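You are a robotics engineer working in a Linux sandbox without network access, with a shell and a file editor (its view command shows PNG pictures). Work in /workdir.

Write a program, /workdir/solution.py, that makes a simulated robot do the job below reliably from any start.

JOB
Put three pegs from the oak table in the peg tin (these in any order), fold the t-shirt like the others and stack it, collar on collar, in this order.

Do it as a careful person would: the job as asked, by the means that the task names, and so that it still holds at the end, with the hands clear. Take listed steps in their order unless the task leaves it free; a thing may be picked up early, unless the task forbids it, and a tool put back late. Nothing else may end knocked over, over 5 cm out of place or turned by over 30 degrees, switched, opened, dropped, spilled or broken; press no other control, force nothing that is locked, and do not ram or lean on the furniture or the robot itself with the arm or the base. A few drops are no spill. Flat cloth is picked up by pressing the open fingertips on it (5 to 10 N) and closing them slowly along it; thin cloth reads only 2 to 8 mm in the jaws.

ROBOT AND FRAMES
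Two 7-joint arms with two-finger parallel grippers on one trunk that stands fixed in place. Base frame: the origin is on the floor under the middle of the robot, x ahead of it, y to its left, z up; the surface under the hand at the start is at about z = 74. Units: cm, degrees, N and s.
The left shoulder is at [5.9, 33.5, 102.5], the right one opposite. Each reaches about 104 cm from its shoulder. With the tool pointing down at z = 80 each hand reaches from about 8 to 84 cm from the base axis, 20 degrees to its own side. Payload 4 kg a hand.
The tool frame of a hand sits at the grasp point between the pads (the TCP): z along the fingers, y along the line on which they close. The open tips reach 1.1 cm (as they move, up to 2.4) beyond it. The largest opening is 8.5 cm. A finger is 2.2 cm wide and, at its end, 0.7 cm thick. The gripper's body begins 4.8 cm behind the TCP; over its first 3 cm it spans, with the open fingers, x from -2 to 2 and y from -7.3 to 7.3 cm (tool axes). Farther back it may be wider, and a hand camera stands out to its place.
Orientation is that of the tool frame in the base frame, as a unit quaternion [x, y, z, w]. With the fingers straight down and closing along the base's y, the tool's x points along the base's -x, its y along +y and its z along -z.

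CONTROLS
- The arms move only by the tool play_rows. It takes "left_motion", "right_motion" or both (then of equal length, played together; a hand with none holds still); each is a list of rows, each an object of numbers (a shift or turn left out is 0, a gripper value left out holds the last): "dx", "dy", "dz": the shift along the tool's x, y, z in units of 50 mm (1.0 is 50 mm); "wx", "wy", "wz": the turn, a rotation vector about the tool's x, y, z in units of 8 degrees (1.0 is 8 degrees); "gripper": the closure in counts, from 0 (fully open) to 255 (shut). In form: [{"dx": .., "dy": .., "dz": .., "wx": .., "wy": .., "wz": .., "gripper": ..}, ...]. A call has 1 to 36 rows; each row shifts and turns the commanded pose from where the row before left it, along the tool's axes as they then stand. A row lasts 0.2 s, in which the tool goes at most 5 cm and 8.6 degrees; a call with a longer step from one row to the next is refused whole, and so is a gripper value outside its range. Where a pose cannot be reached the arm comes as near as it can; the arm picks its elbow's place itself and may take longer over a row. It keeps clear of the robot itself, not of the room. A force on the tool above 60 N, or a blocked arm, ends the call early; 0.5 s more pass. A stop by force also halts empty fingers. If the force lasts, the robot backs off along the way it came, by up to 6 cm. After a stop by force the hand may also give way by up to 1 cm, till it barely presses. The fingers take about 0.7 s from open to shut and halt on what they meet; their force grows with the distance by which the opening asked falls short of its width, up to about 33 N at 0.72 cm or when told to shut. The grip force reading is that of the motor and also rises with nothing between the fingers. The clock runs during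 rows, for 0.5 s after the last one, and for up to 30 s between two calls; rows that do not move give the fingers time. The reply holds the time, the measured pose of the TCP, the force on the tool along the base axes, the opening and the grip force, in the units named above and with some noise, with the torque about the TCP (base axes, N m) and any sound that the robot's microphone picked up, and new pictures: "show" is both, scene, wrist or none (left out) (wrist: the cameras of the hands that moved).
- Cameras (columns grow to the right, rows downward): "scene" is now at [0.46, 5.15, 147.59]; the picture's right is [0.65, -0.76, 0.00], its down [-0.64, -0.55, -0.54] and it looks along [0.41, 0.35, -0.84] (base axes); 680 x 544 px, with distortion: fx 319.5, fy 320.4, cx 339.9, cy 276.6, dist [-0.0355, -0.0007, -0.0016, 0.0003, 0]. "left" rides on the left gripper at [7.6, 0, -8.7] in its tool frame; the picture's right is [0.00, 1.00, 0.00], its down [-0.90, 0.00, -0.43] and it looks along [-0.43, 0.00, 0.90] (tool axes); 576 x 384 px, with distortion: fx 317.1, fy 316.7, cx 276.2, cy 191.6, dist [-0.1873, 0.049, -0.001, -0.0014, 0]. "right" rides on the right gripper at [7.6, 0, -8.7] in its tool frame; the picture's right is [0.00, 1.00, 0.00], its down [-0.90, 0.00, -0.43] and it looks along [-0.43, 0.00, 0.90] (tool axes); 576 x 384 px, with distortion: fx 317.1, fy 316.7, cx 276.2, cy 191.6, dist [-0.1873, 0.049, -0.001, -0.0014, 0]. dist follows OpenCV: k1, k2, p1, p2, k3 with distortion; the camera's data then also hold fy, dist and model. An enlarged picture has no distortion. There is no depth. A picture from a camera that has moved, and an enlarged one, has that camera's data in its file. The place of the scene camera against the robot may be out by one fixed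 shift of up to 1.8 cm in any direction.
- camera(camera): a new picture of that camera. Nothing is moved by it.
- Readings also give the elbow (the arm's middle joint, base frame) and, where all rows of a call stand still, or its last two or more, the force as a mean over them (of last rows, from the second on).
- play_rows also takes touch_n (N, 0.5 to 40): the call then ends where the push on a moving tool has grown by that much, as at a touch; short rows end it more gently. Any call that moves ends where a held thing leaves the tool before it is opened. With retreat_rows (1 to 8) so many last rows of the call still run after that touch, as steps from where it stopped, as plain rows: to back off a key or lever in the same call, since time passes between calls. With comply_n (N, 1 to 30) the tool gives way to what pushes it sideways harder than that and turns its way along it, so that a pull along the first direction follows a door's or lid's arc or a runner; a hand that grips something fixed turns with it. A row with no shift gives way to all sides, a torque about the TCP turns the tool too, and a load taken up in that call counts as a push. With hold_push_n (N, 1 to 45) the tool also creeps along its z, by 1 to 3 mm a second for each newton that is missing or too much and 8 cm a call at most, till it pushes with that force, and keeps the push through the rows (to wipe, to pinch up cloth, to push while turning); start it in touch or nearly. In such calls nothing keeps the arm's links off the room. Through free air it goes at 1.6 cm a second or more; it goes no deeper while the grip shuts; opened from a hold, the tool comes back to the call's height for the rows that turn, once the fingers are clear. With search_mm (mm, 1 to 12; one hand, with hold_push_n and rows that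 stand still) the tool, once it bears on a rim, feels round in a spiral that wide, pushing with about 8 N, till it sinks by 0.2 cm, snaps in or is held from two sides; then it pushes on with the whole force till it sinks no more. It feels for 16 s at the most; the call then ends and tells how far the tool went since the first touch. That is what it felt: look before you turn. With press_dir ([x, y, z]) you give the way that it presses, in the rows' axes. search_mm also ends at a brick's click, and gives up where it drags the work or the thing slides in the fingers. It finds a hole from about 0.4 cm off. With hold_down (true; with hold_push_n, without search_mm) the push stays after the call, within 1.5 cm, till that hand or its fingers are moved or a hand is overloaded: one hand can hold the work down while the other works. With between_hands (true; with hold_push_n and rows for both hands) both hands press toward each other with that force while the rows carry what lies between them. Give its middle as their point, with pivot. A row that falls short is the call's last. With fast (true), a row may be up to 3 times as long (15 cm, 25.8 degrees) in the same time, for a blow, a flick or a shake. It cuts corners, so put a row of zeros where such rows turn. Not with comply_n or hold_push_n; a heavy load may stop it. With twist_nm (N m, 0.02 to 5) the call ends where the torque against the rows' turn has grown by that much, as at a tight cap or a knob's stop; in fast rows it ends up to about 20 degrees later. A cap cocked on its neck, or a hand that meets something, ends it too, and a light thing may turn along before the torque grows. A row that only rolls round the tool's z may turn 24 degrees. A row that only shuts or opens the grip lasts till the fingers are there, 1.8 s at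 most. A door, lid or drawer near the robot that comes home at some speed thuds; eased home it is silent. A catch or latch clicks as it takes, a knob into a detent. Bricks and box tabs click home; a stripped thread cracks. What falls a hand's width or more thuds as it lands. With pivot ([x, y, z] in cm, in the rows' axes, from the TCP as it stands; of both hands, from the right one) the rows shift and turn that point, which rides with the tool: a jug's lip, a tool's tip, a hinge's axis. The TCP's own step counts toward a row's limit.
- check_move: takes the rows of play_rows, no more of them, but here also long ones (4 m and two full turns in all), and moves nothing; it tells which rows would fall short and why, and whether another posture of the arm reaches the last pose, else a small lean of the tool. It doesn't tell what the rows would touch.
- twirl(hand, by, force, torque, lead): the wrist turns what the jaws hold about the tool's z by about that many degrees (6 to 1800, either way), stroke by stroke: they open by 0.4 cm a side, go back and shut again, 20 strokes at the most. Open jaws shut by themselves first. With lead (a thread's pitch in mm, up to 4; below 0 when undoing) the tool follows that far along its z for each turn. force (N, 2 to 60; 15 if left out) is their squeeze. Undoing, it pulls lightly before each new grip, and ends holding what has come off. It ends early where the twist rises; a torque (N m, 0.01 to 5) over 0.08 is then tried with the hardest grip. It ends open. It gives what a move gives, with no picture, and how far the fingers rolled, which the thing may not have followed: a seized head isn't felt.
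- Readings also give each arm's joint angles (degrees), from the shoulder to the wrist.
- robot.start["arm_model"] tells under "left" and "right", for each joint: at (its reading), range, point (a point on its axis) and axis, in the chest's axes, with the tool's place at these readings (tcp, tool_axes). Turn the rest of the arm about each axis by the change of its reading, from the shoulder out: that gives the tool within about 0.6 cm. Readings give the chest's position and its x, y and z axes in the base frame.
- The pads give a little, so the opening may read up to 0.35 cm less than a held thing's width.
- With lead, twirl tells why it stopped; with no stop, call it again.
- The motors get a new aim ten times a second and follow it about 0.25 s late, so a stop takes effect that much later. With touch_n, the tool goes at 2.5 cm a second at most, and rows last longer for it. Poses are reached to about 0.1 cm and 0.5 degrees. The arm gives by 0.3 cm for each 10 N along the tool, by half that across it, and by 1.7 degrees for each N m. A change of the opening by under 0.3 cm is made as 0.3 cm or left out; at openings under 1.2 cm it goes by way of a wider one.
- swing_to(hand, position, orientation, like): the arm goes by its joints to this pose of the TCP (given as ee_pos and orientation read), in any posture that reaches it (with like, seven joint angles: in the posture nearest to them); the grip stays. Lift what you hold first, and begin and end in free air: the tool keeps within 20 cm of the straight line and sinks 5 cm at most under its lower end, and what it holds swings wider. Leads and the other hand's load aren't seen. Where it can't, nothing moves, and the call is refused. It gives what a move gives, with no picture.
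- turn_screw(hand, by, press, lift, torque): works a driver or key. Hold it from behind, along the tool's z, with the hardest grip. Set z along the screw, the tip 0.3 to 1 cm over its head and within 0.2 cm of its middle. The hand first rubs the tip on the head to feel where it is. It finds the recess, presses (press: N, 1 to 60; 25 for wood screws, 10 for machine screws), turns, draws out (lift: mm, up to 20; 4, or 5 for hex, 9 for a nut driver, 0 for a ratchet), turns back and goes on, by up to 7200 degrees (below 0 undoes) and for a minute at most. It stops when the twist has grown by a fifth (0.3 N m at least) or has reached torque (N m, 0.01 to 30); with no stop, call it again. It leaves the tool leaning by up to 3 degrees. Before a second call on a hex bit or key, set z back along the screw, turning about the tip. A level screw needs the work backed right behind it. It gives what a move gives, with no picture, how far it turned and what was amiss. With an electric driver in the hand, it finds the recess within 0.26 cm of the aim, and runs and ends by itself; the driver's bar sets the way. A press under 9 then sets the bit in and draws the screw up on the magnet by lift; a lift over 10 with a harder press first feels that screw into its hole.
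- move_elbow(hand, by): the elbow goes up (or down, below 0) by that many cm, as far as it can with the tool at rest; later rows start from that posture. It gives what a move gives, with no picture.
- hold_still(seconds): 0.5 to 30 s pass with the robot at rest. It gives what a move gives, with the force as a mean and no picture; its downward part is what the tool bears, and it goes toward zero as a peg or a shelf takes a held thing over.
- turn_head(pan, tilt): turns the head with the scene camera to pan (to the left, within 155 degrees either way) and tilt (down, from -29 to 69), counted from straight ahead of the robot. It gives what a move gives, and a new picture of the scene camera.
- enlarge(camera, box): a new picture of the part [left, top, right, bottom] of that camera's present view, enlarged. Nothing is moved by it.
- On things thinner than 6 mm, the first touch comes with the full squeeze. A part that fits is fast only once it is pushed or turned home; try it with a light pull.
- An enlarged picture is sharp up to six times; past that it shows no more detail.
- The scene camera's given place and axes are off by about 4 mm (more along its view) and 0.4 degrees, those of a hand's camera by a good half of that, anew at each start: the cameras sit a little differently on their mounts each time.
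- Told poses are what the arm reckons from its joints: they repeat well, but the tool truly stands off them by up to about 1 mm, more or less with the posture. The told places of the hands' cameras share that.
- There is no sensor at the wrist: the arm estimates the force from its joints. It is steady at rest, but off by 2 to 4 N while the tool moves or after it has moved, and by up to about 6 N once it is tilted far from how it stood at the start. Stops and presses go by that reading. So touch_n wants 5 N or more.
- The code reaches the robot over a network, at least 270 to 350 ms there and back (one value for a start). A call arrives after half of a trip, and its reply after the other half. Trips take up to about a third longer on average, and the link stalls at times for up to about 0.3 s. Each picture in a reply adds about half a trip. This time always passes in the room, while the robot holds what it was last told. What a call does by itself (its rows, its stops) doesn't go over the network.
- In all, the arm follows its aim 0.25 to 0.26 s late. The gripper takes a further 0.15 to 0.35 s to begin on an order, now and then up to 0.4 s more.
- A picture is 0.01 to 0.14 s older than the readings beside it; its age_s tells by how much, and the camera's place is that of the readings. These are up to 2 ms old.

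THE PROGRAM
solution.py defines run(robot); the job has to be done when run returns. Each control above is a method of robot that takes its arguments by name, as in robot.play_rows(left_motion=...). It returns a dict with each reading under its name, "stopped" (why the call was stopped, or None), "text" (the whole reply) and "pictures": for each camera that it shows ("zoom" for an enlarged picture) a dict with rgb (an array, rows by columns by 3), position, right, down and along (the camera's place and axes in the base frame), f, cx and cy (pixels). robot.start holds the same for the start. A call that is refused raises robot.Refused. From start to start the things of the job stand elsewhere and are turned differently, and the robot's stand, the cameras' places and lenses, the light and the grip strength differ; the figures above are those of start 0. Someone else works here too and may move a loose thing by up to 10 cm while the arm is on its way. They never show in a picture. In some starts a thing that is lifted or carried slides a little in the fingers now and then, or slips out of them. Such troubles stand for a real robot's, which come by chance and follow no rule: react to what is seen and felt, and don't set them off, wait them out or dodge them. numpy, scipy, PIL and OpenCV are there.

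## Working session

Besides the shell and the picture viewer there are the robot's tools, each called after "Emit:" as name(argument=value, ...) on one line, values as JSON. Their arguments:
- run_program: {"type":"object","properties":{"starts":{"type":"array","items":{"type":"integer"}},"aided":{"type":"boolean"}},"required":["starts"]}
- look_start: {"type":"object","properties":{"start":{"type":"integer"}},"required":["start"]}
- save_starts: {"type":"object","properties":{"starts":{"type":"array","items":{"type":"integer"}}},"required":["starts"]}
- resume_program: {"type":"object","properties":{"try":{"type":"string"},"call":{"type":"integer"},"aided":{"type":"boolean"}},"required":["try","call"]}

Start 0 reads:
t: 0.0
left_ee_pos: [34.75, 52.09, 103.94]
left_orientation: [0.001, 1.0, 0.0, 0.0]
left_contact_force: [0.0, 0.0, 0.0]
left_ft_torque: [0.0, 0.0, 0.0]
left_opening: 8.51
left_finger_force: 0.0
left_joint angles: [-11.6, 6.0, 25.0, 102.0, -2.7, 72.6, -142.7]
left_elbow: [10.4, 34.5, 144.3]
right_ee_pos: [37.13, 5.75, 109.45]
right_orientation: [0.0, 1.0, 0.0, 0.0]
right_contact_force: [0.0, 0.0, 0.0]
right_ft_torque: [0.0, 0.0, 0.0]
right_opening: 8.51
right_finger_force: 0.0
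right_joint angles: [51.6, 25.7, 1.0, 64.2, -0.4, 90.1, 129.3]
right_elbow: [17.8, -19.0, 140.42]
chest position: [-0.01, -0.0, 102.48]
chest axes: [[1.0, 0.0, 0.0], [0.0, 1.0, 0.0], [0.0, 0.0, 1.0]]
head pan, tilt: [40.3, 57.6]
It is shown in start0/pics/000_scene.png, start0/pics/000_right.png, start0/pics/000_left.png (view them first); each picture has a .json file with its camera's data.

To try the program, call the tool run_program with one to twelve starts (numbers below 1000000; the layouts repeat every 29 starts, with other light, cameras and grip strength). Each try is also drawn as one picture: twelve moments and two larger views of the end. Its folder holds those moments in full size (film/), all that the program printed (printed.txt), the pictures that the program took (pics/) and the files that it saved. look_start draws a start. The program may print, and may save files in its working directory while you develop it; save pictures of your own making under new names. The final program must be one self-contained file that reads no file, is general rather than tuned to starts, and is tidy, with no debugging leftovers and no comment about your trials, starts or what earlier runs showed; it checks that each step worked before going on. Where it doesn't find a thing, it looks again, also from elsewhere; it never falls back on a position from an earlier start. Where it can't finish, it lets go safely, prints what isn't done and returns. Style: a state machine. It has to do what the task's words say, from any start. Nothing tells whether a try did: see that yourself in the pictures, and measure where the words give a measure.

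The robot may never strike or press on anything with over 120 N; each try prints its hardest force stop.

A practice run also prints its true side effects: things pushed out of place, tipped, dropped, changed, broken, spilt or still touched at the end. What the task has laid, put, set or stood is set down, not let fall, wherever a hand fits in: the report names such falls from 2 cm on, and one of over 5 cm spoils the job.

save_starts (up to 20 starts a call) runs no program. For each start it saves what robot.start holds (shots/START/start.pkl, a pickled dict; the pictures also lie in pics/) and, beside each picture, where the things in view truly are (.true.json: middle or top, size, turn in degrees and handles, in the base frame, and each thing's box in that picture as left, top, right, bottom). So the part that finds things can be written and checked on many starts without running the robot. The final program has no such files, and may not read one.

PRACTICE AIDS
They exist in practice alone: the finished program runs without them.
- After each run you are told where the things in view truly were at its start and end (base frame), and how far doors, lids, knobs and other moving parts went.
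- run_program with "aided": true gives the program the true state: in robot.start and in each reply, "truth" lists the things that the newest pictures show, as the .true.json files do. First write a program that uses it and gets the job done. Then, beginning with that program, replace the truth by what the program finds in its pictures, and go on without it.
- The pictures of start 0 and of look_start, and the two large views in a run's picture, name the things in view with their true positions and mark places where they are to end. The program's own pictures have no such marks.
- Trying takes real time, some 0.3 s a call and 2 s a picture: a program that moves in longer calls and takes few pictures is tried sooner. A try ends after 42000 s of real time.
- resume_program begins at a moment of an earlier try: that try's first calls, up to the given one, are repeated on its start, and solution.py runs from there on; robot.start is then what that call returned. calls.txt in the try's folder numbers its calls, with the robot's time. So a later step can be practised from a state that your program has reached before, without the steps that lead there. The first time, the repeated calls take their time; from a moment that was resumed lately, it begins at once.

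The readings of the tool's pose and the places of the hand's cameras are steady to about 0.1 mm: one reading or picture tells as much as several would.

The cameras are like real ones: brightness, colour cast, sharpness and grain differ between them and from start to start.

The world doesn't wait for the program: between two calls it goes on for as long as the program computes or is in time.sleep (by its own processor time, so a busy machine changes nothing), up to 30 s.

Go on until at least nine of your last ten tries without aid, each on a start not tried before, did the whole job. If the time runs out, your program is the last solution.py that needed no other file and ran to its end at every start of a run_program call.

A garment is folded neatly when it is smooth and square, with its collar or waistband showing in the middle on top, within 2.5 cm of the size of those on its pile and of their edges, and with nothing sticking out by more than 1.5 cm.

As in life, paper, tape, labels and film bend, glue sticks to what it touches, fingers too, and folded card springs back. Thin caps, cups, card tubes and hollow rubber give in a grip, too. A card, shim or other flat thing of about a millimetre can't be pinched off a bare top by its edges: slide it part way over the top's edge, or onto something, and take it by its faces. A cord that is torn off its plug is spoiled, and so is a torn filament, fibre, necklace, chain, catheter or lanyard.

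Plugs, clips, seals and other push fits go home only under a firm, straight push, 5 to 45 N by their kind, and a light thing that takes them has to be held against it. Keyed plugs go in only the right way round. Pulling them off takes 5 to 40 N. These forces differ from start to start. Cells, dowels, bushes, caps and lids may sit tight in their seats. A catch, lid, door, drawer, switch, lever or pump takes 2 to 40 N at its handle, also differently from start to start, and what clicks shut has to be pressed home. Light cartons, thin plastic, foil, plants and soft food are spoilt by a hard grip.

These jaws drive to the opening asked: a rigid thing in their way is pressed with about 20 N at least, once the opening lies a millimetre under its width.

```bash
cd /workdir; ls -laR . | head -60; cat start0/pics/*.json; nproc; free -g; python3 -V
```

```text
.:
total 16
drwxr-xr-x  4 agent agent 4096 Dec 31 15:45 .
drwxr-xr-x 22 root  root  4096 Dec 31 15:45 ..
drwxr-xr-x  2 agent agent 4096 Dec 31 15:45 pics
drwxr-xr-x  3 agent agent 4096 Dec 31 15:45 start0

./pics:
total 8
drwxr-xr-x 2 agent agent 4096 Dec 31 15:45 .
drwxr-xr-x 4 agent agent 4096 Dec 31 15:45 ..

./start0:
total 12
drwxr-xr-x 3 agent agent 4096 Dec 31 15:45 .
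drwxr-xr-x 4 agent agent 4096 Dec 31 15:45 ..
drwxr-xr-x 2 agent agent 4096 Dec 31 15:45 pics

./start0/pics:
total 1072
drwxr-xr-x 2 agent agent   4096 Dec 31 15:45 .
drwxr-xr-x 3 agent agent   4096 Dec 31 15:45 ..
-rw-r--r-- 1 agent agent    271 Jan  1  1970 000_left.json
-rw-r--r-- 1 agent agent 260726 Jan  1  1970 000_left.png
-rw-r--r-- 1 agent agent    267 Jan  1  1970 000_right.json
-rw-r--r-- 1 agent agent 265638 Jan  1  1970 000_right.png
-rw-r--r-- 1 agent agent    272 Jan  1  1970 000_scene.json
-rw-r--r-- 1 agent agent 548383 Jan  1  1970 000_scene.png
{"position": [27.1, 52.16, 112.63], "right": [0.0019, 1.0, -0.0002], "down": [0.9021, -0.0016, 0.4316], "along": [0.4316, -0.001, -0.9021], "f": 317.1, "cx": 276.2, "cy": 191.6, "fy": 316.7, "dist": [-0.1873, 0.049, -0.001, -0.0014, 0], "model": "radial", "age_s": 0.048}{"position": [29.55, 5.74, 118.2], "right": [-0.0001, 1.0, 0.0003], "down": [0.9022, -0.0, 0.4313], "along": [0.4313, 0.0004, -0.9022], "f": 317.1, "cx": 276.2, "cy": 191.6, "fy": 316.7, "dist": [-0.1873, 0.049, -0.001, -0.0014, 0], "model": "radial", "age_s": 0.047}{"position": [0.46, 5.15, 147.59], "right": [0.6471, -0.7624, 0.0], "down": [-0.644, -0.5467, -0.5352], "along": [0.408, 0.3463, -0.8448], "f": 319.5, "cx": 339.9, "cy": 276.6, "fy": 320.4, "dist": [-0.0355, -0.0007, -0.0016, 0.0003, 0], "model": "radial", "age_s": 0.046}2
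               total        used        free      shared  buff/cache   available
Mem:               3           0           3           0           0           3
Swap:              0           0           0
Python 3.13.15
```

View /workdir/start0/pics/000_scene.png

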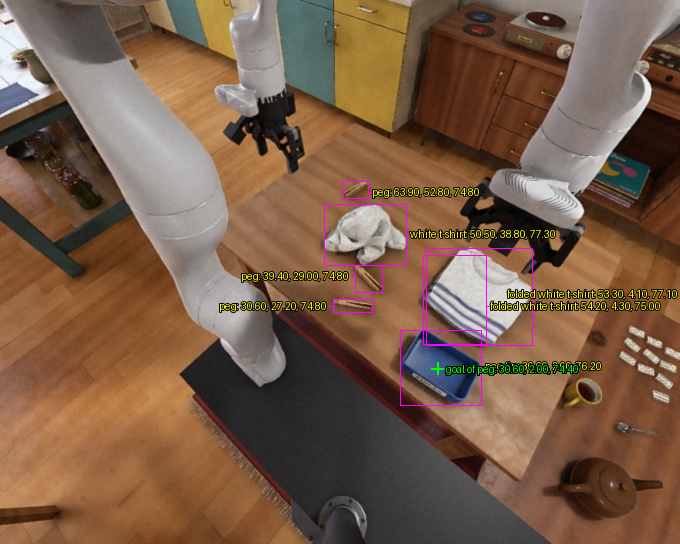

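View /workdir/start0/pics/000_right.png

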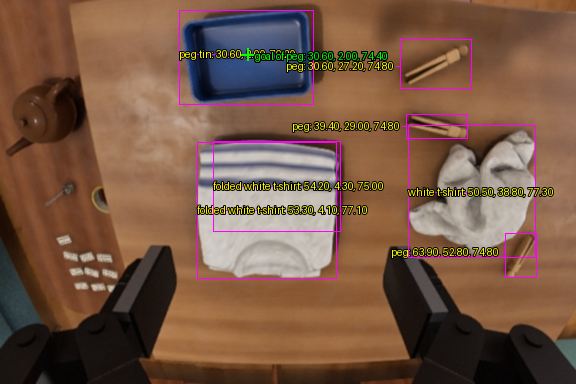

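View /workdir/start0/pics/000_left.png

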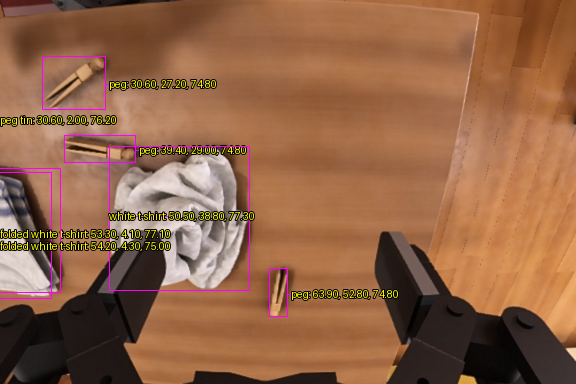

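Emit:
save_starts(starts=[0,1,2,3,4,5,6,7,8,9,10,11,12,13,14,15,16,17,18,19])

```text
shots/0: start.pkl, pics/000_scene.true.json, pics/000_right.true.json, pics/000_left.true.json
shots/1: start.pkl, pics/000_scene.true.json, pics/000_right.true.json, pics/000_left.true.json
shots/2: start.pkl, pics/000_scene.true.json, pics/000_right.true.json, pics/000_left.true.json
shots/3: start.pkl, pics/000_scene.true.json, pics/000_right.true.json, pics/000_left.true.json
shots/4: start.pkl, pics/000_scene.true.json, pics/000_right.true.json, pics/000_left.true.json
shots/5: start.pkl, pics/000_scene.true.json, pics/000_right.true.json, pics/000_left.true.json
shots/6: start.pkl, pics/000_scene.true.json, pics/000_right.true.json, pics/000_left.true.json
shots/7: start.pkl, pics/000_scene.true.json, pics/000_right.true.json, pics/000_left.true.json
shots/8: start.pkl, pics/000_scene.true.json, pics/000_right.true.json, pics/000_left.true.json
shots/9: start.pkl, pics/000_scene.true.json, pics/000_right.true.json, pics/000_left.true.json
shots/10: start.pkl, pics/000_scene.true.json, pics/000_right.true.json, pics/000_left.true.json
shots/11: start.pkl, pics/000_scene.true.json, pics/000_right.true.json, pics/000_left.true.json
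shots/12: start.pkl, pics/000_scene.true.json, pics/000_right.true.json, pics/000_left.true.json
shots/13: start.pkl, pics/000_scene.true.json, pics/000_right.true.json, pics/000_left.true.json
shots/14: start.pkl, pics/000_scene.true.json, pics/000_right.true.json, pics/000_left.true.json
shots/15: start.pkl, pics/000_scene.true.json, pics/000_right.true.json, pics/000_left.true.json
shots/16: start.pkl, pics/000_scene.true.json, pics/000_right.true.json, pics/000_left.true.json
shots/17: start.pkl, pics/000_scene.true.json, pics/000_right.true.json, pics/000_left.true.json
shots/18: start.pkl, pics/000_scene.true.json, pics/000_right.true.json, pics/000_left.true.json
shots/19: start.pkl, pics/000_scene.true.json, pics/000_right.true.json, pics/000_left.true.json
```

Emit:
save_starts(starts=[20,21,22,23,24,25,26,27,28])

```text
shots/20: start.pkl, pics/000_scene.true.json, pics/000_right.true.json, pics/000_left.true.json
shots/21: start.pkl, pics/000_scene.true.json, pics/000_right.true.json, pics/000_left.true.json
shots/22: start.pkl, pics/000_scene.true.json, pics/000_right.true.json, pics/000_left.true.json
shots/23: start.pkl, pics/000_scene.true.json, pics/000_right.true.json, pics/000_left.true.json
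shots/24: start.pkl, pics/000_scene.true.json, pics/000_right.true.json, pics/000_left.true.json
shots/25: start.pkl, pics/000_scene.true.json, pics/000_right.true.json, pics/000_left.true.json
shots/26: start.pkl, pics/000_scene.true.json, pics/000_right.true.json, pics/000_left.true.json
shots/27: start.pkl, pics/000_scene.true.json, pics/000_right.true.json, pics/000_left.true.json
shots/28: start.pkl, pics/000_scene.true.json, pics/000_right.true.json, pics/000_left.true.json
```

```bash
cd /workdir; ls shots/0 shots/0/pics; cat shots/0/pics/000_scene.true.json; echo; python3 -c "
import pickle
d=pickle.load(open('shots/0/start.pkl','rb'))
for k,v in d.items():
    if k=='pictures':
        for c,p in v.items(): print(c,{a:(b.shape if hasattr(b,'shape') else b) for a,b in p.items()})
    else: print(k,':',v)
"; pip list 2>/dev/null; which gcc g++ cc clang
```

```text
shots/0:
pics
start.pkl

shots/0/pics:
000_left.json
000_left.png
000_left.true.json
000_right.json
000_right.png
000_right.true.json
000_scene.json
000_scene.png
000_scene.true.json
{"time_s": 0.0, "things": [{"name": "peg", "centre": [63.9, 52.8, 74.8], "size": [9.7, 1.6, 1.6], "yaw": -8.0, "tilt": 0, "foot_top_z": [74.0, 75.6], "box": [343, 181, 368, 198]}, {"name": "dolly tin", "top": [30.6, 2.0, 74.4], "size": [14.4, 9.4], "yaw": -85.0}, {"name": "peg", "centre": [39.4, 29.0, 74.8], "size": [9.7, 1.6, 1.6], "yaw": 79.0, "tilt": 0, "foot_top_z": [74.0, 75.6], "box": [355, 265, 382, 292]}, {"name": "peg", "centre": [30.6, 27.2, 74.8], "size": [9.7, 1.6, 1.6], "yaw": 119.0, "tilt": 0, "foot_top_z": [74.0, 75.6], "box": [333, 299, 372, 312]}, {"name": "white t-shirt", "centre": [50.5, 38.8, 77.3], "corners": [[42.4, 32.7, 74.2], [55.0, 27.5, 74.1], [62.3, 41.8, 75.1], [42.3, 46.5, 74.3]], "top_z": 85.3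, "own_corners": [[47.5, 39.7, 77.3], [50.2, 35.4, 74.1], [53.0, 44.8, 74.1], [55.0, 27.5, 74.1]], "lies_open": 0.18, "neck": [55.6, 36.7, 74.1], "box": [324, 204, 406, 265]}, {"name": "peg tin", "centre": [30.6, 2.0, 76.2], "size": [15.0, 10.0, 4.5], "yaw": -85.0, "tilt": 0, "foot_top_z": [74.0, 78.5], "box": [400, 330, 481, 405]}, {"name": "folded white t-shirt", "centre": [53.3, 4.1, 77.1], "size": [21.5, 24.4, 2.1], "yaw": -91.0, "tilt": 0, "foot_top_z": [76.1, 78.1], "box": [426, 248, 532, 345]}, {"name": "folded white t-shirt", "centre": [54.2, 4.3, 75.0], "size": [21.5, 24.4, 2.1], "yaw": -94.0, "tilt": 0, "foot_top_z": [73.8, 76.2], "box": [423, 255, 486, 344]}]}
stopped : None
text : t: 0.0
left_ee_pos: [34.75, 52.09, 103.94]
left_orientation: [0.001, 1.0, 0.0, 0.0]
left_contact_force: [0.0, 0.0, 0.0]
left_ft_torque: [0.0, 0.0, 0.0]
left_opening: 8.51
left_finger_force: 0.0
left_joint angles: [-11.6, 6.0, 25.0, 102.0, -2.7, 72.6, -142.7]
left_elbow: [10.4, 34.5, 144.3]
right_ee_pos: [37.13, 5.75, 109.45]
right_orientation: [0.0, 1.0, 0.0, 0.0]
right_contact_force: [0.0, 0.0, 0.0]
right_ft_torque: [0.0, 0.0, 0.0]
right_opening: 8.51
right_finger_force: 0.0
right_joint angles: [51.6, 25.7, 1.0, 64.2, -0.4, 90.1, 129.3]
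right_elbow: [17.8, -19.0, 140.42]
chest position: [-0.01, -0.0, 102.48]
chest axes: [[1.0, 0.0, 0.0], [0.0, 1.0, 0.0], [0.0, 0.0, 1.0]]
head pan, tilt: [40.3, 57.6]
t : 0.0
left_ee_pos : [34.75, 52.09, 103.94]
left_orientation : [0.001, 1.0, 0.0, 0.0]
left_contact_force : [0.0, 0.0, 0.0]
left_ft_torque : [0.0, 0.0, 0.0]
left_opening : 8.51
left_finger_force : 0.0
left_joint angles : [-11.6, 6.0, 25.0, 102.0, -2.7, 72.6, -142.7]
left_elbow : [10.4, 34.5, 144.3]
right_ee_pos : [37.13, 5.75, 109.45]
right_orientation : [0.0, 1.0, 0.0, 0.0]
right_contact_force : [0.0, 0.0, 0.0]
right_ft_torque : [0.0, 0.0, 0.0]
right_opening : 8.51
right_finger_force : 0.0
right_joint angles : [51.6, 25.7, 1.0, 64.2, -0.4, 90.1, 129.3]
right_elbow : [17.8, -19.0, 140.42]
chest position : [-0.01, -0.0, 102.48]
chest axes : [[1.0, 0.0, 0.0], [0.0, 1.0, 0.0], [0.0, 0.0, 1.0]]
head pan, tilt : [40.3, 57.6]
scene {'position': (3,), 'right': (3,), 'down': (3,), 'along': (3,), 'f': 319.5, 'cx': 339.9, 'cy': 276.6, 'fy': 320.4, 'dist': (5,), 'model': 'radial', 'age_s': 0.046, 'rgb': (544, 680, 3)}
right {'position': (3,), 'right': (3,), 'down': (3,), 'along': (3,), 'f': 317.1, 'cx': 276.2, 'cy': 191.6, 'fy': 316.7, 'dist': (5,), 'model': 'radial', 'age_s': 0.047, 'rgb': (384, 576, 3)}
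left {'position': (3,), 'right': (3,), 'down': (3,), 'along': (3,), 'f': 317.1, 'cx': 276.2, 'cy': 191.6, 'fy': 316.7, 'dist': (5,), 'model': 'radial', 'age_s': 0.048, 'rgb': (384, 576, 3)}
arm_model : {'left': {'at': [-11.57, 5.96, 24.96, 102.0, -2.68, 72.6, -142.71], 'range': [[-175.0, 175.0], [-126.0, 126.0], [-175.0, 175.0], [2.0, 145.0], [-175.0, 175.0], [-117.0, 117.0], [-175.0, 175.0]], 'point': [[6.0, 33.0, -12.84], [5.89, 33.53, 0.0], [7.9, 34.59, 20.92], [10.42, 34.51, 41.82], [26.64, 46.03, 35.57], [34.71, 52.13, 32.4], [34.73, 52.11, 15.66]], 'axis': [[0.0, 0.0, -1.0], [-0.2006, 0.9797, 0.0], [0.1017, 0.0208, 0.9946], [-0.593, 0.804, 0.0438], [0.7602, 0.577, -0.2988], [-0.6048, 0.7964, -0.0008], [0.0007, -0.0004, -1.0]], 'slides': [False, False, False, False, False, False, False], 'tcp': [34.74, 52.1, 1.45], 'tool_axes': [[-1.0, 0.0013, -0.0007], [0.0013, 1.0, -0.0004], [0.0007, -0.0004, -1.0]]}, 'right': {'at': [51.61, 25.71, 0.97, 64.21, -0.42, 90.08, 129.3], 'range': [[-175.0, 175.0], [-126.0, 126.0], [-175.0, 175.0], [2.0, 145.0], [-175.0, 175.0], [-117.0, 117.0], [-175.0, 175.0]], 'point': [[6.0, -33.0, -12.84], [6.42, -33.33, 0.0], [12.59, -26.58, 18.96], [17.76, -19.02, 37.91], [30.46, -2.48, 37.93], [37.15, 5.74, 37.95], [37.14, 5.75, 21.21]], 'axis': [[0.0, 0.0, 1.0], [-0.7838, 0.621, 0.0], [-0.2694, -0.34, -0.901], [-0.7743, 0.6328, -0.0073], [-0.6328, -0.7743, -0.0015], [-0.7743, 0.6328, 0.0], [-0.0001, -0.0001, 1.0]], 'slides': [False, False, False, False, False, False, False], 'tcp': [37.14, 5.75, 7.0], 'tool_axes': [[-1.0, -0.0008, -0.0001], [-0.0008, 1.0, 0.0001], [0.0001, 0.0001, -1.0]]}}which: no gcc in (/usr/local/sbin:/usr/local/bin:/usr/sbin:/usr/bin:/sbin:/bin)
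which: no g++ in (/usr/local/sbin:/usr/local/bin:/usr/sbin:/usr/bin:/sbin:/bin)
which: no cc in (/usr/local/sbin:/usr/local/bin:/usr/sbin:/usr/bin:/sbin:/bin)
which: no clang in (/usr/local/sbin:/usr/local/bin:/usr/sbin:/usr/bin:/sbin:/bin)
```

```bash
cd /workdir; mkdir -p tmp; python3 -c "
from PIL import Image, ImageDraw
for k in range(0,29,12):
    M=Image.new('RGB',(4*510,3*408))
    for i in range(12):
        s=k+i
        if s>28: break
        im=Image.open(f'shots/{s}/pics/000_scene.png').resize((510,408))
        ImageDraw.Draw(im).text((5,5),str(s),fill=(255,255,0))
        M.paste(im,((i%4)*510,(i//4)*408))
    M.save(f'tmp/m{k}.png')
"
```

```text
(no output)
```

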